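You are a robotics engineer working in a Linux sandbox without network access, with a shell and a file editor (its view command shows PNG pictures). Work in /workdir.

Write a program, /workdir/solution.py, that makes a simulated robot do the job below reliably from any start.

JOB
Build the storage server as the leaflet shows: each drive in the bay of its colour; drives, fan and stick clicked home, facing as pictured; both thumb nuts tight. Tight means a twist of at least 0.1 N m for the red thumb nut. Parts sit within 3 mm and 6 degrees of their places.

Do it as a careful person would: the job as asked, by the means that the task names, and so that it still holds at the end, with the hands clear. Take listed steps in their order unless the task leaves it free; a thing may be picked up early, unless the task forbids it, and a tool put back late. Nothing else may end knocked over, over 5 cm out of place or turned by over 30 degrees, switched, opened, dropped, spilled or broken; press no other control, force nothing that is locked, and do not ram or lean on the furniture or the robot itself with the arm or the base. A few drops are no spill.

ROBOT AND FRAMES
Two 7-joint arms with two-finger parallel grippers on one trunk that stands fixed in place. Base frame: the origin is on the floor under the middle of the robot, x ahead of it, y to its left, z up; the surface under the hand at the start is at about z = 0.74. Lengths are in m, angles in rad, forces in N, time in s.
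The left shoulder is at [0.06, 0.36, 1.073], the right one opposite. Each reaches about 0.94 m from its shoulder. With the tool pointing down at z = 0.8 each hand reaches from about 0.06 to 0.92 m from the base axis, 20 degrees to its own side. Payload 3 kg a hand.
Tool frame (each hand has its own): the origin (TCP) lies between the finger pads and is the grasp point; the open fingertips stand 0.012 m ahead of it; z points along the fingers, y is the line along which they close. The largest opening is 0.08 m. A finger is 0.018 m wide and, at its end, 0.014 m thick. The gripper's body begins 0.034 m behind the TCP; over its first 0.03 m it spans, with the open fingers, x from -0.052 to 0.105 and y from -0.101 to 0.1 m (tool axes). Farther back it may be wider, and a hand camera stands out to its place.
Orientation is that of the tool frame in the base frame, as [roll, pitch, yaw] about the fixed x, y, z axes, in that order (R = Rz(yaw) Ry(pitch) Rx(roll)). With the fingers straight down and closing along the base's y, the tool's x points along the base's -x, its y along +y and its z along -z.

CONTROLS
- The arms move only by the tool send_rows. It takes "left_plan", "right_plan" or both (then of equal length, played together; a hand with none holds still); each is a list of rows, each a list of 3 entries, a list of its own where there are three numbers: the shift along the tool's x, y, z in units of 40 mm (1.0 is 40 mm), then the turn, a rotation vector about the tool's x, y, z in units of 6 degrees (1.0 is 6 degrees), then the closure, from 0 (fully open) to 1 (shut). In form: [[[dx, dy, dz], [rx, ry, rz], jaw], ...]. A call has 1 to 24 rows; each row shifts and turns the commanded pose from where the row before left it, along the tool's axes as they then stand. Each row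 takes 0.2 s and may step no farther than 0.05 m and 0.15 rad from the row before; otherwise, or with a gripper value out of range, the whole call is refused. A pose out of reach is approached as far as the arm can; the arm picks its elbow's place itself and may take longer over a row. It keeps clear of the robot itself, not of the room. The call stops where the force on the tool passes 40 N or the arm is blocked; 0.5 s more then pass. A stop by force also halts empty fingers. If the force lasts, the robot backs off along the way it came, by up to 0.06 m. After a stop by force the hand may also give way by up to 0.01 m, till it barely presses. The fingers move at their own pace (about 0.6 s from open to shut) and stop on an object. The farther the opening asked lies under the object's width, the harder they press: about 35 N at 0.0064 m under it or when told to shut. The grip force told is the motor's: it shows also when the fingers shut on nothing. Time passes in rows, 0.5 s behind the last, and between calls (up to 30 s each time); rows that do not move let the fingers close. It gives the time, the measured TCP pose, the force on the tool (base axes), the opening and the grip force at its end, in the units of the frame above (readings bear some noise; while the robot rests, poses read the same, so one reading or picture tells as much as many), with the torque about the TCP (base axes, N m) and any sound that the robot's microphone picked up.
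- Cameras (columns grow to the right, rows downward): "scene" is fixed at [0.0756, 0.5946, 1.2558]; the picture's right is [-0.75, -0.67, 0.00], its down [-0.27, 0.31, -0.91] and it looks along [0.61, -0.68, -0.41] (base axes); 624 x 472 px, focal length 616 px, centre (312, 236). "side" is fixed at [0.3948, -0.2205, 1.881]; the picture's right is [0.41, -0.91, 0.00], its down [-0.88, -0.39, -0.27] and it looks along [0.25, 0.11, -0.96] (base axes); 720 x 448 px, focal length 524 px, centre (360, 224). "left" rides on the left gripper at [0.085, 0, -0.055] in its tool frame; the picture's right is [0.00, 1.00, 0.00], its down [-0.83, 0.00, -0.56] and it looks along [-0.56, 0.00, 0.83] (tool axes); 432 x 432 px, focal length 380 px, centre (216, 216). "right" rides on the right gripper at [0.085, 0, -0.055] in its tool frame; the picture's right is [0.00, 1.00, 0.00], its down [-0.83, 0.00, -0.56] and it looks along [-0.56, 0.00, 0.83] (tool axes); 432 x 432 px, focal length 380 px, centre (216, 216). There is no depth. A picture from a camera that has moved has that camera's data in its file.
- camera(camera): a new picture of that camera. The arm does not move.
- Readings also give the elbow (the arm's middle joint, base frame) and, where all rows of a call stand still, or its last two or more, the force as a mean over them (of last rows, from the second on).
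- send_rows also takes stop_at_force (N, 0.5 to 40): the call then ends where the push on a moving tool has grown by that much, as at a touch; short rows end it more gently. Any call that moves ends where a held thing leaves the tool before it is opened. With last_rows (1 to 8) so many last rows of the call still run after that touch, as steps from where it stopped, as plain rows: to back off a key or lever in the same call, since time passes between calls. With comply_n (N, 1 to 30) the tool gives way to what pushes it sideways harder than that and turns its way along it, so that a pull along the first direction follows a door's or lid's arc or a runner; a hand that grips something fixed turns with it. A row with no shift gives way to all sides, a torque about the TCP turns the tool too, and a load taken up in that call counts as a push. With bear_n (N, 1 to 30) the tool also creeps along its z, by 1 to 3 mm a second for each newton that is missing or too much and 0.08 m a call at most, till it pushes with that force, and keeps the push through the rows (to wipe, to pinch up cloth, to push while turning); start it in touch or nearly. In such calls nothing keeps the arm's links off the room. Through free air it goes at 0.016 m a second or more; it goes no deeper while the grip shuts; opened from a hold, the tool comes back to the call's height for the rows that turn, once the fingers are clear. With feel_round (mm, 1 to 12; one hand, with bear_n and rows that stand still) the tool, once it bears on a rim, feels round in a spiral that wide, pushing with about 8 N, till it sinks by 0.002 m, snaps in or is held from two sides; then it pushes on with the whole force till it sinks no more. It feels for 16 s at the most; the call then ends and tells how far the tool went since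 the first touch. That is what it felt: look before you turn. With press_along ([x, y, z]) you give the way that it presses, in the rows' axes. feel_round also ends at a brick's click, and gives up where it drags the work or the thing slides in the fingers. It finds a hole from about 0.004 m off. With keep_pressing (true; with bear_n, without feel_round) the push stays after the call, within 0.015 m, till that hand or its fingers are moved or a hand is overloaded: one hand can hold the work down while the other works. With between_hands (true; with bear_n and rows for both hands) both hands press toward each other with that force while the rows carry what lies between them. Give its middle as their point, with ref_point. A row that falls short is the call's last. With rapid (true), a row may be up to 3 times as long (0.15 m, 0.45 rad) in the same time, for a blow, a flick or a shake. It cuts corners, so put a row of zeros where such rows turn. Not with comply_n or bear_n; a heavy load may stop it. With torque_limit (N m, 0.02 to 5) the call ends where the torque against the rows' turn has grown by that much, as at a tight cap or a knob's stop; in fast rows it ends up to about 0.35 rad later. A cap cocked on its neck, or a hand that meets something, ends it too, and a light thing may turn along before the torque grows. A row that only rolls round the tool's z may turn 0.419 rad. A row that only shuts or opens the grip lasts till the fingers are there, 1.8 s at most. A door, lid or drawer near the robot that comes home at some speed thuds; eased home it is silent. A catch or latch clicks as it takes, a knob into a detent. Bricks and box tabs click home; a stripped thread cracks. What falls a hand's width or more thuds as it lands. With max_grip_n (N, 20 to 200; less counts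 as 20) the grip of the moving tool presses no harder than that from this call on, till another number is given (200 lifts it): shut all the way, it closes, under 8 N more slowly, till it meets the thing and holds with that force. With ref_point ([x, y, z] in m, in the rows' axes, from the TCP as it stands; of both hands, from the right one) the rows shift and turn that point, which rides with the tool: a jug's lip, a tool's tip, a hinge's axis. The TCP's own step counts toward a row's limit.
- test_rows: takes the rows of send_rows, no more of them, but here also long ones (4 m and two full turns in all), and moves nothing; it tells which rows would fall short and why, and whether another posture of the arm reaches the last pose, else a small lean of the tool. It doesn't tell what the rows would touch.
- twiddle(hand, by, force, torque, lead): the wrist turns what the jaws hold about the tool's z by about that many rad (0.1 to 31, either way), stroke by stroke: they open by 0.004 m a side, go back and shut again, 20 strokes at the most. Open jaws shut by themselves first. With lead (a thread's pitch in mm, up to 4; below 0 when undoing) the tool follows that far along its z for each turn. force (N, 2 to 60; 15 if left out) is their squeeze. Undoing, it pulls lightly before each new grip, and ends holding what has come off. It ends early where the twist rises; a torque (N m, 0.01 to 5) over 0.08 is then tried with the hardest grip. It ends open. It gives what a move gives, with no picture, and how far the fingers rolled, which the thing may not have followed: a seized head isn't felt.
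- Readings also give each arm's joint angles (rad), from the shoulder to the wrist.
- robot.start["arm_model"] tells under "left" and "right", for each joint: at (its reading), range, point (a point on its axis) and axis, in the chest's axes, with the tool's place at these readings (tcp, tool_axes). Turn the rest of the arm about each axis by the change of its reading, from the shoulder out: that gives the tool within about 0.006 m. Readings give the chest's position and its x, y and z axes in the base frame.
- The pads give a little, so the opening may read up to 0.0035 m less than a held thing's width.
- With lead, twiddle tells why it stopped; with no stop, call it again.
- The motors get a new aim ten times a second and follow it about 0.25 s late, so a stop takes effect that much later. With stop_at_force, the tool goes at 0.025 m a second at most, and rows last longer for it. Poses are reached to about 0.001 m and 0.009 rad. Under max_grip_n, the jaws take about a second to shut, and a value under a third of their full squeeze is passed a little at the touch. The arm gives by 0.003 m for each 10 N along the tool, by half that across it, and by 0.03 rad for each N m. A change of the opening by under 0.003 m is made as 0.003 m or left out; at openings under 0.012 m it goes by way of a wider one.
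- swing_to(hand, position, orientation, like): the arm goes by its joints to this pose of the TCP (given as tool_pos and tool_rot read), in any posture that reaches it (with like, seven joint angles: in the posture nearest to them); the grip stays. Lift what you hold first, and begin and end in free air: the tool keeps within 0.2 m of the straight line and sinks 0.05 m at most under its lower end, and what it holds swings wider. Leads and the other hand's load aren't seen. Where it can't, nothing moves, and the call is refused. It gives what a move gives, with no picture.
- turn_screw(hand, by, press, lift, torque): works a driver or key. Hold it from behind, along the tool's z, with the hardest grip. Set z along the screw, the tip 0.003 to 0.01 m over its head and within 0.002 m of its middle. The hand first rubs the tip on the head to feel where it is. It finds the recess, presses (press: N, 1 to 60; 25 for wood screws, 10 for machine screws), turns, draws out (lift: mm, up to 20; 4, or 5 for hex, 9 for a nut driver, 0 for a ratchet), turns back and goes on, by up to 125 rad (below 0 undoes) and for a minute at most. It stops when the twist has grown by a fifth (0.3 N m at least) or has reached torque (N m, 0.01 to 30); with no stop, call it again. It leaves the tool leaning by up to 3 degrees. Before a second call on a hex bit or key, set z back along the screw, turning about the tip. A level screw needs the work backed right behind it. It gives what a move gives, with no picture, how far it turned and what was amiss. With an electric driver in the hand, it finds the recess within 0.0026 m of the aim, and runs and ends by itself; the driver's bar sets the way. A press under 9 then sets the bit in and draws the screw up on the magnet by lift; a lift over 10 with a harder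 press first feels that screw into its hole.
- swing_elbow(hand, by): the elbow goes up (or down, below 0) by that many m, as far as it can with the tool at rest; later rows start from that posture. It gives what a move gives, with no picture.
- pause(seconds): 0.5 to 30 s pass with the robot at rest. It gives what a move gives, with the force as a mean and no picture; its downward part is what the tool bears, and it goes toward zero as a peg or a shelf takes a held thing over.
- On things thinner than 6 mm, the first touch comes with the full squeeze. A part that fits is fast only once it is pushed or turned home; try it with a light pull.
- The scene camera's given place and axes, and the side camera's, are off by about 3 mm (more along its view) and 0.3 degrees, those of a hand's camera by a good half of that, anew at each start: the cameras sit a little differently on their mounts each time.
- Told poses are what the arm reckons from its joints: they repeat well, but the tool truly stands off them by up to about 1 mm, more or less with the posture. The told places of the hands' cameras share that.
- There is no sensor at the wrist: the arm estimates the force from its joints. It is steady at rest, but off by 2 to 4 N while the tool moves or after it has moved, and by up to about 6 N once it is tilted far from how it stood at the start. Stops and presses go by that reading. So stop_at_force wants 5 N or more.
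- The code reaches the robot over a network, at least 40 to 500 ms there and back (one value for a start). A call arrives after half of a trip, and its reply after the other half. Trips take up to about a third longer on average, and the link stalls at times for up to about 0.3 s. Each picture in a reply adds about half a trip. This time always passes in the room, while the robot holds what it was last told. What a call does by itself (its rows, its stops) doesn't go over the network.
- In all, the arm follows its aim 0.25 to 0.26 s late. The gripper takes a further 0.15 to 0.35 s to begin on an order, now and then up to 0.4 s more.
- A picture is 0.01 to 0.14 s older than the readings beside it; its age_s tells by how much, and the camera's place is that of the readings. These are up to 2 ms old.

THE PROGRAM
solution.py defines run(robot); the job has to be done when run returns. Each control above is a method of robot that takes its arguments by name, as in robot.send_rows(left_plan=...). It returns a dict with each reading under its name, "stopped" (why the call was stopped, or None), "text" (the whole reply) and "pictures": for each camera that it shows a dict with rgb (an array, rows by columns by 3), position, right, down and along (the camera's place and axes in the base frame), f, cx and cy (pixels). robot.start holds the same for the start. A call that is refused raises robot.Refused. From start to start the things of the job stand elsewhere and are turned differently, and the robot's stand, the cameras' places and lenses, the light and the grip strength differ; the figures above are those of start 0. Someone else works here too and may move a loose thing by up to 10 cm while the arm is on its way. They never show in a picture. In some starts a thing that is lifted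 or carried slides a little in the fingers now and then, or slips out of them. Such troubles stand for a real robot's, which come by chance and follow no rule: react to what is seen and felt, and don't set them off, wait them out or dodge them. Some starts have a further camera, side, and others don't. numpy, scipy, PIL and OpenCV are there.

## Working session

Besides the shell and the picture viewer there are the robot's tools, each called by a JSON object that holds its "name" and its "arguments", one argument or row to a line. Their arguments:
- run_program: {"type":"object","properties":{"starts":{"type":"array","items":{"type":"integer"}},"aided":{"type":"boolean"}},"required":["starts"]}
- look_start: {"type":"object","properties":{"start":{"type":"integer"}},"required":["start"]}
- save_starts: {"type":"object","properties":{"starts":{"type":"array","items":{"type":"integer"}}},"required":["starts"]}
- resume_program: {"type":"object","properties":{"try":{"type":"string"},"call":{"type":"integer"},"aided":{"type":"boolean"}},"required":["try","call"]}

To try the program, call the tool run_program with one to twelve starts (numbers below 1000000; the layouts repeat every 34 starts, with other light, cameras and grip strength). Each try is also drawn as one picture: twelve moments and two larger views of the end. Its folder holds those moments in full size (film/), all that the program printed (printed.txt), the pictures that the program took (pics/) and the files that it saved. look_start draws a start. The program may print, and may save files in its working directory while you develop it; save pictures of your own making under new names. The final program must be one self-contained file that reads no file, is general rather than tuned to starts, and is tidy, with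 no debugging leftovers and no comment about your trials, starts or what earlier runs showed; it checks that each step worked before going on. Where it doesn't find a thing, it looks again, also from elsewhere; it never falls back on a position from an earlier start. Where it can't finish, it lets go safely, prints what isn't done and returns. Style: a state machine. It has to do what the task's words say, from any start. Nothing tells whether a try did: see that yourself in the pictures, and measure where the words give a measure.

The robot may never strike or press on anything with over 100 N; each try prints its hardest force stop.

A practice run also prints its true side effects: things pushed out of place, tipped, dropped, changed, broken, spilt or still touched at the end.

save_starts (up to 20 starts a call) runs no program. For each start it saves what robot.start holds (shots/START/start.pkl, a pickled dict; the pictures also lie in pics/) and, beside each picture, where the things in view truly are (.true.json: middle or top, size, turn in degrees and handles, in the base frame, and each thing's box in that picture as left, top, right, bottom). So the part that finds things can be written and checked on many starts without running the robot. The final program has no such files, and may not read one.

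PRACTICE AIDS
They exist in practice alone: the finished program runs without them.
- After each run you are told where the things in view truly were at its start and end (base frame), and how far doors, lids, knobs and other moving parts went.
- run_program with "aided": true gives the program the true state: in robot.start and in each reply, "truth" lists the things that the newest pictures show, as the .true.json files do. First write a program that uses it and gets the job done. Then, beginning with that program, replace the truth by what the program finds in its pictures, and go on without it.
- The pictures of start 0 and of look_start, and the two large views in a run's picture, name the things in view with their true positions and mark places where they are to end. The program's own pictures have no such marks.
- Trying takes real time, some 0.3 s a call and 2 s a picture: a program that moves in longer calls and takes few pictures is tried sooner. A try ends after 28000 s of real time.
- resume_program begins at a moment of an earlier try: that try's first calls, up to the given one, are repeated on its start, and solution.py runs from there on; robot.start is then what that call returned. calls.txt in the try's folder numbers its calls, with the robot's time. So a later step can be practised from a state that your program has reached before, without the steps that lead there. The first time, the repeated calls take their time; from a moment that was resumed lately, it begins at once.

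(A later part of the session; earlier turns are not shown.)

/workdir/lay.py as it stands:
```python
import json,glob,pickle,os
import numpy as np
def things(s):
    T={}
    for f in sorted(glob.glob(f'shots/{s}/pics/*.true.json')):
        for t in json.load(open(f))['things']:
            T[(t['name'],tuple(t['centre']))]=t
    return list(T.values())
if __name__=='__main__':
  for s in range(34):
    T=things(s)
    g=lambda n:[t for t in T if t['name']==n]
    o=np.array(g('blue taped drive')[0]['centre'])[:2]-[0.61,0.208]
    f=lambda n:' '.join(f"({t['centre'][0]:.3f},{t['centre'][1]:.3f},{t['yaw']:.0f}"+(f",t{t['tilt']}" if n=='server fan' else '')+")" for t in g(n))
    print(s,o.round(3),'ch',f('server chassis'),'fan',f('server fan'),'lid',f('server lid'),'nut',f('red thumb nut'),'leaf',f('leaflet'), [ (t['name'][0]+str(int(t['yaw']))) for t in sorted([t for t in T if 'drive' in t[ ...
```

```bash
cd /workdir && cat src/e_world.py
```

```text
# ---------------------------------------------------------------- how the things lie and are held

class Grip:
    """The tool's pose in a thing's frame, with the width between the jaws."""

    def __init__(self, pose, width, cost=0.0):
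        self.pose, self.width, self.cost = pose, width, cost
        self.wedged = width > FULL_OPENING - MM
        self.release = min(max(width + 5 * MM, 13 * MM), FULL_OPENING) if width else 0.0


def pinches(points, closing, approach, width, tilts, cost=0.0):
    """Grips at points in mm. They close along one direction and come along another, tilted about the first."""
    grips = []
    for point, tilt, sign in itertools.product(points, tilts, (1, -1)):
        y = sign * np.array(closing, float)
        z = place(turn(*np.multiply(closing, tilt * DEG)), approach)
        grips.append(Grip(frame(np.multiply(point, MM), np.transpose([np.cross(y, z), y, z])), width * MM, cost + abs(tilt) / 40))
    return grips


def lying(shape, up, height=0.0):
    """The pose at the base's axis in which the thing rests on the bench with this direction of its own upward."""
    side = np.cross(up, UP)
    tipped = turn(*(side * np.pi / 2 if side.any() else [np.pi * (up[2] < 0), 0, 0]))
    corners = shape.solid.at(tipped).corners().reshape(-1, 3)
    middle = (corners.min(0) + corners.max(0)) / 2
    return shift(-middle[0], -middle[1], BENCH_Z + height - corners[:, 2].min()) @ tipped


X, Y = np.eye(3)[:2]
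PLATE = 4 * MM
FACING = -90 * DEG
HALF_TURN = [np.eye(4), turn(z=np.pi)]
ANY_TURN = [turn(z=k * 30 * DEG) for k in range(12)]
FAN_TURNS = [shift(z=0.04) @ turn(x=k * np.pi / 2) @ shift(z=-0.04) for k in range(4)]
TILTS = (0, 15, -15, 30, -30, 45, -45)


class Thing:
    """A thing on the bench. Its pose is kept relative to its carrier: a hand, the chassis or nothing."""

    def __init__(self, name, shape, rests=(), yaws=(), alike=(np.eye(4),), grips=(), presses=(), sure=0.6):
        self.name, self.shape, self.yaws, self.alike, self.sure = name, shape, yaws, alike, sure
        self.rests = [lying(shape, *rest) for rest in rests]
        self.grips = [grip for grip in grips if self.takes(grip)]
        self.presses = presses
        self.carrier, self.local, self.lost = None, turn(z=FACING), True

    def takes(self, grip):
        """Whether the hand is clear of the thing itself in this grip."""
        solid = self.shape.solid.at(inverse(grip.pose))
        return PALM.gap(solid) > 3 * MM and finger_boxes(grip.width + 5 * MM).gap(solid) > MM

    @property
    def pose(self):
        return self.local if self.carrier is None else self.carrier.pose @ self.local

    @property
    def solid(self):
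        return self.shape.solid.at(self.pose)

    def put(self, pose, carrier=None):
        self.carrier, self.lost = carrier, False
        self.local = pose if carrier is None else inverse(carrier.pose) @ pose


def make_fixtures():
    quarters = FACING + np.arange(4) * np.pi / 2
    return [Thing("bench", bench_shape(), yaws=FACING + np.arange(-6, 6.1, 0.5) * DEG),
            Thing("leaflet", leaflet_shape(), yaws=FACING + np.arange(-25, 26) * DEG, sure=0.5),
            Thing("rack", rack_shape(), yaws=quarters, sure=0.55),
            Thing("panel rack", panel_rack_shape(), yaws=quarters[:2], alike=HALF_TURN)]


def make_chassis():
    return Thing("chassis", chassis_shape(), [(UP,)], grips=[
        grip for x in BAYS.values() for grip in pinches([(x, 0, 58)], Y, -UP, 77.2, TILTS[:5], abs(x) / 60)], sure=0.55)


def make_drive(colour):
    return Thing(f"{colour} drive", drive_shape(colour), [(UP, PLATE), (X,), (-X,), (UP,), (Y,), (-Y,)],
                 grips=pinches([(0, 0, 86)], Y, -UP, 70, TILTS),
                 presses=pinches([(0, 0, 112)], Y, -UP, 0, TILTS[:5]))


def make_fan():
    wedges = pinches([(8, 0, 40)], Y, -X, 80, TILTS[:5], cost=1)
    middles = pinches([(0, 0, 68)], X, -UP, 25, TILTS[:3])
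    corners = [grip for sign in (1, -1) for y, tilt in ((39.5, 45), (36.5, 60))
               for grip in pinches([(0, sign * y, 70)], X, -UP, 25, [-sign * tilt])]
    return Thing("fan", fan_shape(), [(X,), (UP, PLATE), (UP,), (-X,)], alike=FAN_TURNS, sure=0.65,
                 grips=[Grip(spin @ grip.pose, grip.width, grip.cost) for spin in FAN_TURNS for grip in wedges + middles + corners],
                 presses=[Grip(spin @ grip.pose, 0, grip.cost) for spin in FAN_TURNS for grip in pinches([(0, 0, 92)], Y, -UP, 0, [0])])


def make_filter():
    return Thing("dust filter", filter_shape(), [(UP, PLATE), (X,)], alike=HALF_TURN,
                 grips=pinches([(0, 24, 90), (0, -24, 90)], X, -UP, 6, TILTS))


def make_panel():
    return Thing("side panel", panel_shape(), [(Y,)], alike=HALF_TURN, sure=0.3,
                 grips=pinches([(72, 0, 96), (-72, 0, 96)], Y, -UP, 3, TILTS[:5]))


def make_lid():
    return Thing("lid", lid_shape(), [(UP,)], alike=HALF_TURN, grips=pinches([(0, 0, 22)], Y, -UP, 16, TILTS))


def make_nut():
    grips = [grip for z, tilts in ((13.5, [0]), (15.7, TILTS[1:3]), (16.7, TILTS[3:5])) for grip in pinches([(0, 0, z)], Y, -UP, 17.6, tilts)]
    return Thing("thumb nut", nut_shape(), [(UP,), (X,)], alike=ANY_TURN, sure=0.7,
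                 grips=[Grip(spin @ grip.pose, grip.width, grip.cost) for spin in ANY_TURN[:6] for grip in grips])


def make_stick():
    return Thing("boot stick", stick_shape(), [(UP, PLATE), (Y,), (X,)], alike=HALF_TURN, sure=0.38,
                 grips=pinches([(0, 0, 35)], X, -UP, 18, (0, 15, -15, 33, -33, 45, -45)),
                 presses=pinches([(0, 1, 57)], X, -UP, 0, [33]) + pinches([(0, -1, 57)], X, -UP, 0, [-33]))


# ---------------------------------------------------------------- what is known of the bench

class World:
    """Both arms and all things, kept up to date from the hands' cameras."""

    def __init__(self, link):
        self.link = link
        self.arms = [Arm(link, side) for side in SIDES]
        self.bench, self.leaflet, self.rack, self.panel_rack = self.fixtures = make_fixtures()
        self.chassis, self.fan, self.filter, self.lid, self.stick = make_chassis(), make_fan(), make_filter(), make_lid(), make_stick()
        self.drives = [make_drive(colour) for colour in BAYS]
        self.panels, self.nuts = [make_panel(), make_panel()], [make_nut(), make_nut()]
        self.things = [self.bench, self.leaflet, self.chassis, self.lid, self.panel_rack, *self.drives, self.filter, self.stick,
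                       self.rack, *self.panels, self.fan, *self.nuts]

    def other(self, arm):
        return self.arms[arm is self.arms[0]]

    def load(self, arm):
        return next((thing for thing in self.things if thing.carrier is arm), None)

    def known(self, without):
        return [thing for thing in self.things if not thing.lost and thing not in without]

    def solids(self, *without):
        return Boxes.joined(thing.solid for thing in self.known(without))

    def opaques(self, *without):
        beyond = [] if self.bench.lost or self.bench in without else [BEYOND_BENCH.at(self.bench.pose)]
        return Boxes.joined(beyond + [thing.shape.opaque.at(thing.pose) for thing in self.known(without)])

    def picture(self, arm):
        picture = self.link.call("camera", camera=arm.side)["pictures"][arm.side]
        arm.exact = camera_pose(picture) @ inverse(CAMERA)
        if arm.camera_offset is None:
            fingers = View(picture, CAMERA, Boxes())
            found, _ = fit(finger_shape(arm.gap), np.eye(4), [fingers], Boxes(), CAMERA, [1.5 * MM, 1.5 * MM, 3 * MM] + [0.01 * DEG] * 3)
            arm.camera_offset = shift(*-found[:3, 3])
        blockers = Boxes.joined([finger_boxes(arm.gap).grown(MM).at(arm.pose), self.other(arm).body()])
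        return View(picture, arm.pose @ arm.camera_offset @ CAMERA, blockers)

    def guesses(self, thing, views, others, depths):
        """Groups of poses at which to look for the thing, the likeliest first."""
        if not thing.lost:
            yield [thing.pose]
        if len(thing.yaws):
            yield outline_guesses(thing.shape, thing.yaws, views, depths)
        if thing in self.panels and not self.panel_rack.lost:
            yield [self.panel_rack.pose @ shift(0, y * MM, PLATE) for y in PANEL_SLOTS]
        for rest in thing.rests if thing.shape.colour != "any" else ():
            yield colour_guesses(thing.shape, rest, views, others, depths)

    def locate(self, thing, views):
        """Finds the thing in the pictures, where it was or anywhere else. Returns whether it did."""
        others = self.opaques(thing)
        depths = [view.open_depth(others) for view in views]
        taken = Boxes.joined(rival.solid for rival in self.known([thing, *self.fixtures]))
        for guesses in self.guesses(thing, views, others, depths):
            guesses = [pose for pose in guesses if taken.distance([thing.shape.middle(pose)[:3, 3]])[0] > 0]
            pose, mark = best_fit(thing.shape, guesses, views, others, depths)
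            if mark > thing.sure:
                thing.put(min((pose @ spin for spin in thing.alike), key=lambda like: apart(like, thing.pose)[1]))
                return True
        thing.lost = True
        return False

    def refine(self, thing, views, distance=1.5 * MM):
        """Corrects a resting thing's pose by a little. Returns the share of its edges that were found."""
        shape = thing.shape
        pose, share = fit(shape, thing.pose, views, self.opaques(thing), shape.middle(thing.pose), shape.doubt(distance))
        thing.put(pose, thing.carrier)
        return share

    def gauge(self, thing, views):
        """Measures how a thing sits in the hand. Returns the share of its edges that were found."""
        arm, others = thing.carrier, self.opaques(thing)
        tries = [fit(thing.shape, thing.pose, views, others, arm.pose, [slide, 0.4 * MM, slide, 0.3 * DEG, swivel, 0.5 * DEG])
                 for slide, swivel in ((1.5 * MM, 1.5 * DEG), (6 * MM, 8 * DEG))]
        pose, share = tries[tries[1][1] > tries[0][1] + 0.04]
        thing.put(pose, arm)
        return share
```

```bash
cd /workdir && cat src/f_plan.py
```

```text
# ---------------------------------------------------------------- planning

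SAFE_Z = BENCH_Z + 0.175
Hold = namedtuple("Hold", "cost arm grip")
Carry = namedtuple("Carry", "cost first second meeting goal")


def raised(pose, by):
    return shift(z=by) @ pose


def lowest(boxes):
    return boxes.corners()[..., 2].min()


def above(pose, boxes, height=SAFE_Z):
    """The pose, lifted until the boxes that ride with it are above this height."""
    return raised(pose, max(height - lowest(boxes.at(pose)), 0))


def cheapest(choices):
    return sorted(choices, key=lambda choice: choice.cost)


class Planner:
    """Chooses hands, grips, places and paths that are in reach and touch nothing."""

    def __init__(self, world):
        self.world = world

    def riding(self, arm):
        """Boxes round the hand and its load, in the tool frame."""
        load = self.world.load(arm)
        return Boxes.joined([arm.hand(), *([load.shape.solid.at(load.local)] if load else [])])

    def room(self, arm, poses):
        """The least gap that the arm leaves on its way through these poses; below 0 if it can't go there."""
        joints, strain = arm.chain.solve(poses)
        if not np.isfinite(strain).all():
            return -1.0
        world, riding = self.world, self.riding(arm)
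        obstacles = Boxes.joined([world.solids(world.load(arm)), world.other(arm).body()])
        return min(Boxes.joined([riding.at(pose), links]).gap(obstacles) for pose, links in zip(poses, arm.chain.links(joints)))

    def route(self, arm, goal):
        """Poses that lead to the goal over the tops of the things."""
        riding, routes = self.riding(arm), []
        for height, pull in ((0, 0), (0.04, 0), (0.04, 0.08), (0.12, 0.08), (0.12, 0.2)):
            ends = [above(end, riding, SAFE_Z + height) for end in (arm.pose, goal)]
            ends = [shift(*pull * unit((arm.chain.points[0] - end[:3, 3]) * [1, 1, 0])) @ end for end in ends]
            corners = [arm.pose, *ends, goal]
            poses = [pose for a, b in zip(corners, corners[1:]) if max(apart(a, b)) > 1e-4 for pose in arm.chain.between(a, b, 0.03)]
            routes.append((self.room(arm, poses or [goal]), poses))
            if routes[-1][0] > 15 * MM:
                break
        gap, poses = max(routes, key=lambda route: route[0])
        if gap < 3 * MM:
            raise Trouble(f"the {arm.side} hand has no free way")
        return poses

    def holds(self, thing, pose, holds):
        """Those holds that work on the thing at this pose, coming from above, with their costs added."""
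        obstacles, usable = self.world.solids(thing), []
        for arm in self.world.arms:
            own = [hold for hold in holds if hold.arm is arm]
            if not own:
                continue
            tools = [pose @ hold.grip.pose for hold in own]
            over = SAFE_Z - lowest(thing.shape.solid.at(pose))
            strains = arm.chain.solve(tools + [raised(tool, over) for tool in tools])[1].reshape(2, -1).max(0)
            for hold, tool, strain in zip(own, tools, strains):
                if np.isfinite(strain) and tool[2, 2] < 0.1:
                    hand = arm.hand(hold.grip.release).at(tool)
                    gap = Boxes.joined(hand.at(shift(z=z)) for z in (0, 0.02, 0.045, 0.07, 0.1, 0.13)).gap(obstacles)
                    if gap > MM:
                        usable.append(hold._replace(cost=hold.cost + strain + np.exp(-gap / (4 * MM)) + 3 * max(-tool[2, 0], 0)))
        return cheapest(usable)

    def every_hold(self, grips):
        return [Hold(grip.cost, arm, grip) for arm in self.world.arms for grip in grips]

    def meeting(self, thing, giver, taker):
        """A pose of the thing in the air at which one hand can take it from the other, if there is one."""
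        a, b = giver.grip.pose, taker.grip.pose
        if a[:3, 2] @ b[:3, 2] > 0.7 or giver.grip.wedged and abs((inverse(a) @ b)[1, 3]) > 0.01:
            return None
        taking = Boxes.joined(taker.arm.hand(taker.grip.width + 12 * MM).at(b @ shift(z=-back)) for back in (0, 0.03, 0.06))
        if taking.gap(giver.arm.hand(giver.grip.release).at(a)) < 4 * MM:
            return None
        down, across = unit(a[:3, 2] + b[:3, 2]), unit(a[:3, 2] - b[:3, 2]) * giver.arm.chain.sign
        level = frame(rotation=[np.cross(down, across), across, -down]) @ shift(*-(a[:3, 3] + b[:3, 3]) / 2)
        poses = [shift(x, 0, SAFE_Z + 0.08) @ turn(z=yaw * DEG) @ turn(y=pitch * DEG) @ level
                 for x in (0.55, 0.65) for yaw in (0, 25, -25) for pitch in (0, -25)]
        (joints_a, strain_a), (joints_b, strain_b) = (hold.arm.chain.solve([pose @ hold.grip.pose for pose in poses]) for hold in (giver, taker))
        best = np.argmin(strain_a + strain_b)
        if strain_a[best] + strain_b[best] < 1.5:
            if giver.arm.chain.links(joints_a[[best]])[0].gap(taker.arm.chain.links(joints_b[[best]])[0]) > 0.03:
                return poses[best]
        return None

    def handover(self, thing, givers, takers):
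        """The cheapest pair of holds between which the thing can be passed. Takers come with their goals."""
        pairs = [Carry(giver.cost + taker.cost, giver, taker, None, goal)
                 for giver in givers for taker, goal in takers if giver.arm is not taker.arm]
        for carry in cheapest(pairs):
            meeting = self.meeting(thing, carry.first, carry.second)
            if meeting is not None:
                return carry._replace(meeting=meeting)
        return None

    def carry(self, thing, starts, goals, fits=None):
        """The best way to bring the thing from one of these holds to one of these poses, ending in a grip that fits."""
        def ends(holds):
            holds = [hold for hold in holds if not hold.grip.wedged and (fits is None or fits(hold.grip))]
            return [(hold, goal) for goal in goals for hold in self.holds(thing, goal, holds)]

        direct = cheapest(Carry(hold.cost, hold, None, None, goal) for hold, goal in ends(starts))
        return direct[0] if direct else self.handover(thing, starts, ends(self.every_hold(thing.grips)))

    def free_spots(self, thing, near, keep_out):
        """Places on the bench with room round them, those near a point first."""
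        world = self.world
        radius = np.linalg.norm(thing.shape.solid.at(thing.rests[0]).corners()[..., :2], axis=2).max()
        width = BENCH_HALF_WIDTH * MM - radius - 0.02
        grid = itertools.product(np.arange(-width, width, 0.02), np.arange(radius + 0.02, 0.36, 0.02), [2 * MM])
        spots = place(world.bench.pose, list(grid))
        room = Boxes.joined([world.solids(thing, world.bench), keep_out]).distance(spots) - radius
        spots, room = spots[room > 0.02], room[room > 0.02]
        spots = spots[np.argsort(np.linalg.norm(spots - near, axis=1) - 4 * np.minimum(room, 0.06) + 2 * np.maximum(spots[:, 0] - 0.7, 0))]
        while len(spots):
            yield spots[0]
            spots = spots[np.linalg.norm(spots - spots[0], axis=1) > 0.07]

    def relay(self, thing, starts, goals, fits, keep_out):
        """A carry to a free place on the bench from which the thing can go on, to one of the goals if there are any."""
        upright, carries = lying(thing.shape, UP), []
        takers = self.every_hold(grip for grip in thing.grips if not grip.wedged)
        if starts and all(hold.grip.wedged for hold in starts):
            return self.handover(thing, starts, [(hold, None) for hold in takers])
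        for spot in itertools.islice(self.free_spots(thing, (goals or [thing.pose])[0][:3, 3], keep_out), 14):
            for yaw in FACING + np.arange(4) * np.pi / 2:
                poses = [shift(*spot[:2]) @ turn(z=yaw) @ upright @ spin for spin in thing.alike[::4]]
                onward = self.holds(thing, poses[0], takers)
                if goals and onward:
                    onward = [carry for carry in [self.carry(thing, onward, goals, fits)] if carry]
                carry = onward and self.carry(thing, starts, poses)
                if carry:
                    carries.append(carry._replace(cost=carry.cost + onward[0].cost))
            if len(carries) > 5:
                break
        return next(iter(cheapest(carries)), None)

    def stand(self):
        """Where the chassis is worked on: facing the robot, at the bench's near edge, midway between the racks."""
        world = self.world
        ends = np.sort([[pick(place(inverse(world.bench.pose), rack.solid.corners())[..., 0]) for pick in (np.min, np.max)]
                        for rack in (world.rack, world.panel_rack)], axis=None)
        return world.bench.pose @ shift(ends[1:3].mean(), 0.105)

    def slide_paths(self):
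        """Ways to slide the chassis to its stand, as poses."""
        start, stand = self.world.chassis.pose, self.stand()
        a, b = np.r_[start[:2, 3], heading(start)], np.r_[stand[:2, 3], 0]
        short = wrapped(heading(stand) - a[2])
        for angle in [short] + [short - np.sign(short) * 2 * np.pi] * int(abs(short) > 2.5):
            b[2] = a[2] + angle
            spots = [a[:2]] + [b[:2] + (x, y) for x in (0, 0.03, 0.06, 0.09) for y in (0, -0.015, 0.015)]
            for corners in [[a, b]] + [[a, np.r_[spot, a[2]], np.r_[spot, b[2]], b] for spot in spots]:
                steps = [step for p, q in zip(corners, corners[1:])
                         for step in np.linspace(p, q, int(np.linalg.norm((q - p) * [1, 1, 0.15]) / 0.008) + 2)[1:]]
                yield [start] + [shift(x, y, start[2, 3]) @ turn(z=yaw) for x, y, yaw in steps]

    def slide_path(self):
        """The way with the least in it: its poses, the loose things to move aside, and the room it sweeps."""
        world, ways = self.world, []
        for poses in self.slide_paths():
            swept = Boxes.joined(CHASSIS_BASE.at(pose) for pose in poses)
            blockers, cost = [], 0.002 * len(poses)
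            for thing in world.known([world.bench, world.chassis]):
                gap = swept.gap(thing.solid)
                crowded = thing in (world.fan, *world.nuts) and CHASSIS_BASE.at(poses[-1]).gap(thing.solid) < 0.025
                if thing.carrier is None and (crowded or gap < min(8 * MM, CHASSIS_BASE.at(poses[0]).gap(thing.solid) - 2 * MM)):
                    blockers.append(thing)
                    cost += 1 if thing in world.nuts else 3 if thing in (world.fan, world.lid) else 100
                cost += 0.2 * np.exp(-max(gap, 0) / 0.01)
            ways.append((cost, poses, blockers, swept))
        cost, *way = min(ways, key=lambda way: way[0])
        if cost > 100:
            raise Trouble("the chassis has no free way to its stand")
        return way

    def slide_hold(self, poses):
        """The hold that takes the chassis farthest along its way, and the poses that far."""
        chassis, tries = self.world.chassis, []
        obstacles = self.world.solids(chassis)
        for hold in self.holds(chassis, poses[0], self.every_hold(chassis.grips)):
            chain, hand = hold.arm.chain, hold.arm.hand(FULL_OPENING)
            tools = [pose @ hold.grip.pose for pose in poses]
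            strain = chain.solve(tools)[1]
            strain[1:][np.abs(np.diff([chain.split(tool)[5] for tool in tools])) > 1] = np.inf
            count = len(list(itertools.takewhile(lambda k: strain[k] < 1.2 and hand.at(tools[k]).gap(obstacles) > 4 * MM, range(len(tools)))))
            if count > 1:
                tries.append((-count, hold.cost + strain[:count].max(), hold))
        if not tries:
            raise Trouble("the chassis is out of reach")
        count, _, hold = min(tries, key=lambda entry: entry[:2])
        return hold, poses[:-count]

    def entry(self, thing, goal):
        """How far over the goal the thing is still clear of everything."""
        obstacles = self.world.solids(thing)
        lifts = np.arange(0, 0.18, 2 * MM)
        return next((lift for lift in lifts if thing.shape.solid.at(raised(goal, lift)).gap(obstacles) > 4 * MM), lifts[-1])
```

```bash
cd /workdir && cat src/g_job.py src/z_dev.py tplan.py
```

```text
# ---------------------------------------------------------------- the job

class State(enum.Enum):
    SURVEY, CHOOSE, SLIDE, PICK, HAND_OVER, PLACE, PRESS, SCREW, CHECK, RECOVER, FINISH, DONE = range(12)


class Step:
    """A place in the chassis, the things that may go there, and how they are made fast."""

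    def __init__(self, things, position, fastening=None, any_way=False):
        self.things, self.seat, self.fastening, self.any_way = things, shift(*np.multiply(position, MM)), fastening, any_way
        self.done = False

    def fits(self, grip):
        """A nut is screwed on with the hand along its axis."""
        return self.fastening is not State.SCREW or grip.pose[2, 2] < -np.cos(4 * DEG)


def leaflet_steps(world):
    lid_top = POST_TOP + LID_THICKNESS
    return [*(Step([drive], (x, 0, DECK), State.PRESS) for drive, x in zip(world.drives, BAYS.values())),
            Step([world.fan], (FAN_X, 0, DECK), State.PRESS, any_way=True),
            Step([world.filter], (FILTER_X, 0, DECK)),
            *(Step(world.panels, (0, y, DECK)) for y in (GROOVE_Y, -GROOVE_Y)),
            Step([world.lid], (0, 0, POST_TOP), any_way=True),
            *(Step(world.nuts, (x, 0, lid_top), State.SCREW, any_way=True) for x in (POST_X, -POST_X)),
            Step([world.stick], (*PORT, DECK), State.PRESS)]


def station(x, y, lean):
    """The tool's pose from which its camera looks down on the bench."""
    return shift(x, y, BENCH_Z + 0.56) @ turn(y=-lean * DEG) @ frame(rotation=[[0, -1, 0], [-1, 0, 0], [0, 0, -1]]) @ inverse(CAMERA)


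STATIONS = [[station(0.57, y, 10) for y in (0.33, 0.05, -0.2, -0.48)], [station(0.78, y, 0) for y in (-0.5, -0.25, 0.0, 0.27)]]
PRESS_FORCE, NUT_TORQUE, NUT_PITCH = 28, 0.2, 0.8


def moved(before, after):
    distance, angle = apart(before, after)
    return distance > 12 * MM or angle > 12 * DEG


class Build:
    """The state machine. Each state's method does its part and returns the next state."""

    def __init__(self, robot):
        self.link = Link(robot)
        self.world = World(self.link)
        self.planner = Planner(self.world)
        self.steps = leaflet_steps(self.world)
        self.step = self.thing = self.carry = self.path = None
        self.aligned = self.seating = self.clicked = False
        self.keep_out = Boxes()
        self.troubles = 0

    def run(self):
        state = State.SURVEY
        while state is not State.DONE:
            try:
                state = getattr(self, state.name.lower())()
            except Trouble as trouble:
                print(f"{state.name}: {trouble}")
                self.troubles += 1
                state = State.RECOVER if self.troubles < 6 else State.DONE

    # ------------------------------------------------------------ moves

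    def travel(self, arm, goal):
        if sum(apart(arm.pose, goal)) > 5 * MM:
            stopped = arm.follow(self.planner.route(arm, goal))
            if stopped or moved(arm.pose, goal):
                raise Trouble(f"the {arm.side} hand did not arrive: {stopped}")

    def park(self, arm):
        self.travel(arm, shift(0.45, -0.5 * arm.chain.sign, BENCH_Z + 0.38) @ DOWN)

    def rise(self, arm):
        """Lifts the hand straight up over the things, gently at first."""
        top = above(arm.pose, self.planner.riding(arm))
        if top[2, 3] > arm.pose[2, 3] + 5 * MM:
            clear = raised(arm.pose, min(0.04, top[2, 3] - arm.pose[2, 3]))
            stopped = arm.follow(arm.chain.between(arm.pose, clear, 0.006) + arm.chain.between(clear, top, 0.02))
            if stopped:
                raise Trouble(f"the {arm.side} hand could not rise: {stopped}")

    def descend(self, arm, goal, force=8, step=0.012):
        """Goes over the goal and down to it, stopping at a touch. Returns the height that is left."""
        over = raised(goal, arm.pose[2, 3] - goal[2, 3])
        stopped = arm.follow(arm.chain.between(arm.pose, over, 0.012) + [over] + arm.chain.between(over, goal, step), stop_at_force=force)
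        self.feel_load(arm)
        return arm.pose[2, 3] - goal[2, 3] if stopped else 0.0

    def come_down(self, arm, goal, force=8):
        if self.descend(arm, goal, force) > 3 * MM:
            raise Trouble(f"the {arm.side} hand met something on its way down")

    def feel_load(self, arm):
        load = self.world.load(arm)
        if load and arm.gap < arm.width - 4 * MM:
            raise Trouble(f"the {load.name} slipped out")

    def reach_for(self, thing, arm, grip):
        """Brings the open hand down round the thing and shuts it. Returns False if the thing had moved."""
        world, planned = self.world, thing.pose
        self.park(world.other(arm))
        obstacles = world.solids(thing, world.bench, world.rack)
        openings = [min(grip.width + spare * MM, FULL_OPENING) for spare in (20, 12)]
        arm.opening = next((opening for opening in openings if arm.hand(opening).at(planned @ grip.pose).gap(obstacles) > 4 * MM), grip.release)
        self.travel(arm, above(planned @ grip.pose, arm.hand()))
        for lift in (0.04, 0.0):
            view = world.picture(arm)
            if view.frames(view.project((thing.pose @ grip.pose)[:3, 3])[0], 30):
                if not world.locate(thing, [view]) or moved(planned, thing.pose):
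                    self.rise(arm)
                    return False
            self.come_down(arm, raised(thing.pose @ grip.pose, lift), 32 if grip.wedged and not lift else 10)
        self.take(thing, arm, grip)
        return True

    def take(self, thing, arm, grip):
        arm.set_opening(0.0)
        if not -4 * MM < arm.gap - grip.width < 2.5 * MM:
            arm.set_opening(min(max(arm.gap, grip.width) + 10 * MM, FULL_OPENING))
            raise Trouble(f"the {arm.side} hand missed the {thing.name}")
        arm.width = grip.width
        thing.carrier, thing.local = arm, inverse(grip.pose)

    def let_go(self, arm, carrier=None):
        thing = self.world.load(arm)
        thing.put(thing.pose, carrier)
        arm.set_opening(Grip(None, arm.width).release)

    def push(self, arm, goal):
        """Presses down to the goal and beyond, firmly, and notes a click."""
        self.link.sounds = ""
        self.descend(arm, raised(goal, -10 * MM), PRESS_FORCE, MM)
        self.clicked |= "click" in self.link.sounds

    # ------------------------------------------------------------ states

    def survey(self):
        """Looks over the bench, and again from other places while something is missing."""
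        world, views = self.world, []
        for stations in STATIONS:
            for pose in stations:
                arm = world.arms[int(pose[1, 3] < -0.1)]
                self.park(world.other(arm))
                arm.opening = 0.05 if arm.camera_offset is None else FULL_OPENING
                self.travel(arm, pose)
                views.append(world.picture(arm))
            missing = [thing.name for thing in world.things if thing.lost and not world.locate(thing, views)]
            if not missing:
                return State.CHOOSE
        raise Trouble(f"not found: {', '.join(missing)}")

    def choose(self):
        """Decides what is to be moved next, where to, and by which hand."""
        world, planner = self.world, self.planner
        held = world.load(world.arms[0]) or world.load(world.arms[1])
        if not held:
            if any(thing.lost for thing in world.things):
                return State.SURVEY
            distance, angle = apart(world.chassis.pose, planner.stand())
            self.aligned |= distance < 15 * MM and angle < 5 * DEG
            if self.aligned:
                self.step, self.keep_out = next((step for step in self.steps if not step.done), None), Boxes()
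                if self.step is None:
                    return State.FINISH
                seat = world.chassis.pose @ self.step.seat
                self.thing = min((thing for thing in self.step.things if thing.carrier is None), key=lambda thing: apart(thing.pose, seat)[0])
            else:
                self.path, blockers, swept = planner.slide_path()
                if not blockers:
                    return State.SLIDE
                self.step, self.thing, self.keep_out = None, blockers[0], swept.grown(0.02)
        thing = self.thing
        if held:
            starts = [Hold(0.0, thing.carrier, Grip(inverse(thing.local), thing.carrier.width))]
        else:
            starts = planner.holds(thing, thing.pose, planner.every_hold(thing.grips))
        goals, fits = [], self.step and self.step.fits
        if self.step:
            goals = [world.chassis.pose @ self.step.seat @ spin for spin in thing.alike[:None if self.step.any_way else 1]]
        self.carry = goals and planner.carry(thing, starts, goals, fits)
        self.seating = bool(self.carry)
        if not self.seating:
            self.carry = planner.relay(thing, starts, goals, fits, self.keep_out)
        if not self.carry:
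            raise Trouble(f"no way to move the {thing.name}")
        return State.PICK if not held else State.HAND_OVER if self.carry.second else State.PLACE

    def slide(self):
        """Slides the chassis toward its stand, holding it by a bay."""
        chassis = self.world.chassis
        (_, arm, grip), poses = self.planner.slide_hold(self.path)
        if self.reach_for(chassis, arm, grip):
            steps = [inverse(a @ grip.pose) @ b @ grip.pose for a, b in zip(poses, poses[1:])]
            stopped = arm.follow(list(itertools.accumulate(steps, np.matmul, initial=arm.pose)))
            self.let_go(arm)
            self.rise(arm)
            self.world.locate(chassis, [self.world.picture(arm)])
            if stopped:
                raise Trouble(f"the chassis stuck: {stopped}")
        return State.CHOOSE

    def pick(self):
        _, arm, grip = self.carry.first
        if not self.reach_for(self.thing, arm, grip):
            return State.CHOOSE
        self.rise(arm)
        self.feel_load(arm)
        return State.HAND_OVER if self.carry.second else State.PLACE

    def hand_over(self):
        world, thing = self.world, self.thing
        giver, (_, taker, grip) = thing.carrier, self.carry.second
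        self.travel(giver, self.carry.meeting @ inverse(thing.local))
        world.gauge(thing, [world.picture(giver)])
        taker.opening = min(grip.width + 12 * MM, FULL_OPENING)
        self.travel(taker, thing.pose @ grip.pose @ shift(z=-0.06))
        view = world.picture(taker)
        seen, _ = fit(thing.shape, thing.pose, [view], Boxes(), thing.shape.middle(thing.pose), [2 * MM] * 3 + [1 * DEG] * 3)
        if taker.follow(taker.chain.between(taker.pose, seen @ grip.pose @ shift(z=-0.04), 0.012)
                        + [seen @ grip.pose @ shift(z=z) for z in np.linspace(-0.04, 0, 5)], stop_at_force=8):
            raise Trouble("the hands met at the handover")
        self.take(thing, taker, grip)
        giver.set_opening(Grip(None, giver.width).release)
        giver.follow([giver.pose @ shift(z=-back) for back in np.r_[np.arange(0.003, 0.025, 0.003), 0.04, 0.06, 0.08]])
        self.feel_load(taker)
        world.gauge(thing, [world.picture(taker)])
        self.park(giver)
        return State.CHOOSE

    def place(self):
        """Carries the thing over its goal, measures both, and lowers it in."""
        world, thing, step = self.world, self.thing, self.seating and self.step
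        arm, chassis = thing.carrier, world.chassis
        seat = inverse(chassis.pose) @ self.carry.goal
        goal = self.carry.goal
        planned = goal @ inverse(thing.local)
        entry = self.planner.entry(thing, goal)
        self.park(world.other(arm))
        self.travel(arm, above(planned, self.planner.riding(arm)))
        for near in (False, True):
            views = [world.picture(arm)]
            world.gauge(thing, views)
            if step and thing is not world.lid:
                world.refine(chassis, views)
                goal = chassis.pose @ seat
            tool = goal @ inverse(thing.local)
            if moved(planned, tool):
                self.rise(arm)
                return State.CHOOSE
            if not near:
                self.come_down(arm, raised(tool, entry))
        left = self.descend(arm, raised(tool, -3 * MM), 9, 2 * MM) - 3 * MM
        if step and step.fastening is State.SCREW:
            return State.SCREW
        if step and left > entry - 9 * MM:
            raise Trouble(f"the {thing.name} did not go in")
        self.clicked = False
        if step and step.fastening is State.PRESS and thing is not world.fan:
            self.push(arm, tool)
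        self.let_go(arm, chassis if step else None)
        self.rise(arm)
        if not step:
            world.locate(thing, [world.picture(arm)])
            return State.CHOOSE
        thing.put(goal, chassis)
        return State.PRESS if step.fastening is State.PRESS and not self.clicked else State.CHECK

    def press(self):
        """Presses the thing home with the shut fingertips."""
        thing = self.thing
        holds = self.planner.holds(thing, raised(thing.pose, 2 * MM), self.planner.every_hold(thing.presses))
        if not holds:
            raise Trouble(f"no way to press the {thing.name}")
        _, arm, grip = holds[0]
        self.park(self.world.other(arm))
        arm.opening = 0.0
        self.travel(arm, above(thing.pose @ grip.pose, arm.hand()))
        self.descend(arm, raised(thing.pose @ grip.pose, 6 * MM))
        self.push(arm, thing.pose @ grip.pose)
        self.rise(arm)
        return State.CHECK

    def screw(self):
        thing, arm = self.thing, self.thing.carrier
        for _ in range(4):
            reply = self.link.call("twiddle", hand=arm.side, by=31, force=15, torque=NUT_TORQUE, lead=NUT_PITCH)
            if reply["stopped"]:
                break
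        thing.put(self.world.chassis.pose @ self.step.seat, self.world.chassis)
        arm.opening = 0.03
        self.rise(arm)
        return State.CHECK

    def check(self):
        self.step.done = True
        return State.CHOOSE

    def recover(self):
        for arm in self.world.arms:
            load = self.world.load(arm)
            if load and arm.gap < arm.width - 4 * MM:
                load.put(load.pose)
                load.lost = True
            self.rise(arm)
        return State.CHOOSE

    def finish(self):
        for arm in self.world.arms:
            self.park(arm)
        return State.DONE


def run(robot):
    Build(robot).run()


# ================================================================ development hooks (not part of the final program)
import pickle, time, re, traceback
np.set_printoptions(precision=1, suppress=True, linewidth=200)
_log = None
_B = None
_n = [0]
def log(*a):
    _log.write(' '.join(map(str, a)) + '\n'); _log.flush()
def _p(T):
    return f"({T[0,3]*1000:.1f},{T[1,3]*1000:.1f},{(T[2,3]-BENCH_Z)*1000:.1f} h{heading(T)/DEG:.1f} l{np.arccos(np.clip(abs(T[2,2]),0,1))/DEG:.1f})"
def _d(A, B):
    s = untwist(inverse(A) @ B); return f"{s[:3]*1000}{s[3:]/DEG}"
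_call = Link.call
def _c(self, control, **k):
    r = _call(self, control, **k); _n[0] += 1
    side = k.get('hand') or k.get('camera') or ('left' if 'left_plan' in k else 'right')
    extra = ' | '.join(l for l in r['text'].split('\n') if l.strip() and not re.match(r'(t|left_\w+|right_\w+|\w+ angles|chest \w+|truth):', l))
    if control != 'camera':
        opt = {a: b for a, b in k.items() if 'plan' not in a and a != 'hand'}
        n = len(k.get(side + '_plan', ()))
        P = np.array(r[side + '_tool_pos']) * 1000 - [0, 0, 740]
        log(f"   #{_n[0]} t{r['t']:.0f} {side[0]} {control if control!='send_rows' else n} {opt or ''} p{P} F{np.array(r[side+'_force'])} gap{r[side+'_finger_gap']*1000:.1f}", extra[:400])
    else:
        self.pic = r['pictures'][side]
    if 'truth' in r: self.truth = r['truth']
    return r
Link.call = _c
_pic = World.picture
def _picture(self, arm):
    v = _pic(self, arm); v.n = _n[0]
    pickle.dump(dict(pic=self.link.pic, camera=v.camera, blockers=(v.blockers.centre, v.blockers.axes, v.blockers.half), tool=arm.pose, side=arm.side, gap=arm.gap,
                     things=[(t.name, t.pose, t.lost) for t in self.things], truth=getattr(self.link, 'truth', None)), open(f'v{_n[0]:03d}.pkl', 'wb'))
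    log(f"   #{_n[0]} picture {arm.side}")
    return v
World.picture = _picture
_bf = best_fit
def best_fit(shape, guesses, *a):
    p, m = _bf(shape, guesses, *a); _marks.append(round(m, 2)); return p, m
_marks = []
def _wrap(name):
    f = getattr(World, name)
    def g(self, thing, views, *a, **k):
        before = thing.pose; _marks.clear(); t = time.time(); r = f(self, thing, views, *a, **k)
        log(f"      {name} {thing.name} {r if isinstance(r,bool) else round(r,2)} {_marks or ''} {_p(thing.pose)} d{_d(before, thing.pose) if apart(before,thing.pose)[0]<0.3 else ''} {time.time()-t:.1f}s")
        return r
    setattr(World, name, g)
for _name in ('locate', 'refine', 'gauge'): _wrap(_name)
def _state(s):
    f = getattr(Build, s)
    def g(self):
        log(f"{s.upper()} {self.thing.name if self.thing and s not in ('choose','survey','slide') else ''}"); t = time.time()
        if STOP and STOP(self, s): return State.DONE
        if s == 'choose':
            pickle.dump(dict(things=[(t.local, t.lost, None if t.carrier is None else getattr(t.carrier, 'side', 'chassis')) for t in self.world.things],
                             done=[x.done for x in self.steps], aligned=self.aligned, arms=[(a.camera_offset, a.opening, a.width) for a in self.world.arms],
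                             model=self.link.readings['arm_model'], thing=self.thing and self.world.things.index(self.thing)), open(f's{_n[0]:03d}.pkl', 'wb'))
        try: r = f(self)
        except Trouble as e:
            log('TROUBLE', e); raise
        if s == 'choose' and r in (State.PICK, State.PLACE, State.HAND_OVER):
            c = self.carry
            log(f"   plan {self.thing.name} {'seat' if self.seating else 'relay'} {c.first.arm.side} cost{c.first.cost:.2f} tool{_p(self.thing.pose@c.first.grip.pose)} goal{c.goal is not None and _p(c.goal)}", f"via {_p(c.meeting)} tool{_p(c.meeting@c.second.grip.pose)}" if c.second else '', f'{time.time()-t:.1f}s')
        return r
    setattr(Build, s, g)
for _s in State:
    if hasattr(Build, _s.name.lower()): _state(_s.name.lower())
def run(robot):
    global _log, _B
    _log = open('log.txt', 'w'); t = time.time()
    saved = pickle.loads(RESUME) if RESUME else None
    if saved and 'arm_model' not in robot.start: robot.start['arm_model'] = saved['model']
    _B = b = Build(robot)
    if saved:
        _n[0] = saved['n']; w = b.world
        for th, (local, lost, car) in zip(w.things, saved['things']):
            th.local, th.lost, th.carrier = local, lost, {None: None, 'chassis': w.chassis, 'left': w.arms[0], 'right': w.arms[1]}[car]
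        for x, d in zip(b.steps, saved['done']): x.done = d
        for a, (o, op, wd) in zip(w.arms, saved['arms']): a.camera_offset, a.opening, a.width = o, op, wd
        b.aligned = saved['aligned']; b.thing = None if saved['thing'] is None else w.things[saved['thing']]
        if saved.get('hook'): exec(saved['hook'])
        _sv = Build.survey
        def once(self):
            Build.survey = _sv; return State.CHOOSE
        Build.survey = once
    try: b.run()
    except Exception:
        log(traceback.format_exc()); print(traceback.format_exc()[-600:])
    log(f"END done={sum(x.done for x in b.steps)} real {time.time()-t:.0f}s cpu {time.process_time():.0f}s sim {b.link.readings['t']:.0f}s")
"""offline planner test on true layouts"""
from dev import *
import lay
class R:
    class Refused(Exception): pass
def setup(s):
    r=R(); r.start=load(f'shots/{s}/start.pkl'); b=Build(r); w=b.world; T=lay.things(s)
    g=lambda n:[t for t in T if t['name']==n]
    o=np.array(g('blue taped drive')[0]['centre'])[:2]-[0.61,0.208]
    F=turn(z=FACING); at=lambda x,y,z=0:shift(x+o[0],y+o[1],BENCH_Z+z)@F
    w.bench.put(at(0.511,-0.1)); w.rack.put(at(0.61,0.1845)); w.panel_rack.put(at(0.61,-0.37))
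    for p,y in zip(w.panels,PANEL_SLOTS): p.put(w.panel_rack.pose@shift(0,y*MM,PLATE))
    def fromtruth(th,t,rest): th.put(shift(*t['centre'][:2])@turn(z=t['yaw']*DEG)@rest)
    fromtruth(w.chassis,g('server chassis')[0],w.chassis.rests[0]); fromtruth(w.lid,g('server lid')[0],w.lid.rests[0])
    for d,c in zip(w.drives,BAYS): fromtruth(d,g(c+' taped drive')[0],d.rests[0])
    fromtruth(w.filter,g('dust filter')[0],w.filter.rests[0]); fromtruth(w.stick,g('purple boot stick')[0],w.stick.rests[0])
    for n,t in zip(w.nuts,g('red thumb nut')): fromtruth(n,t,n.rests[0])
    t=g('server fan')[0]; fromtruth(w.fan,t,w.fan.rests[int(t['tilt']<45)]); w.fan.put(raised(w.fan.pose,t['centre'][2]-w.fan.shape.middle(w.fan.pose)[2,3]+0.0005))
    x=max([0.845+o[0]]+[th.solid.corners()[...,0].max()+0.02 for th in (w.chassis,w.fan,*w.nuts) if -0.3<th.pose[1,3]-o[1]<0.2])
    w.leaflet.put(shift(x,-0.04+o[1],BENCH_Z)@F)
    return b
def desc(h,pose):
    t=pose@h.grip.pose
    return f"{h.arm.side[0]}{np.arccos(-t[2,2])/DEG:.0f}{'v' if t[2,0]<-0.1 else ''}"
if __name__=='__main__':
  for s in map(int,sys.argv[1:]):
    b=setup(s); w=b.world; out=f'{s}: '; t0=time.time()
    try:
      for k in range(30):
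        st=b.choose()
        if st is State.FINISH: break
        if st is State.SLIDE:
            h,poses=b.planner.slide_hold(b.path); out+=f'slide {desc(h,poses[0])} {len(poses)}/{len(b.path)} |'; w.chassis.put(poses[-1]); continue
        c=b.carry; th=b.thing
        if th.carrier is None: out+=f"{th.name.split()[0][:4]} {desc(c.first,th.pose)}"
        if c.second:
            out+=f">{c.second.arm.side[0]}"; th.carrier,th.local=c.second.arm,inverse(c.second.grip.pose); c.second.arm.width=c.second.grip.width; continue
        if th.carrier: out+=f" {desc(c.first,c.goal)}"
        out+=('' if b.seating else f" R({c.goal[0,3]:.2f},{c.goal[1,3]:.2f})")+'|'
        th.put(c.goal,w.chassis if b.seating else None)
        if b.seating: b.step.done=True
    except Trouble as e: out+=f' TROUBLE {e}'
    print(out,f'{time.time()-t0:.0f}s',flush=True)
```

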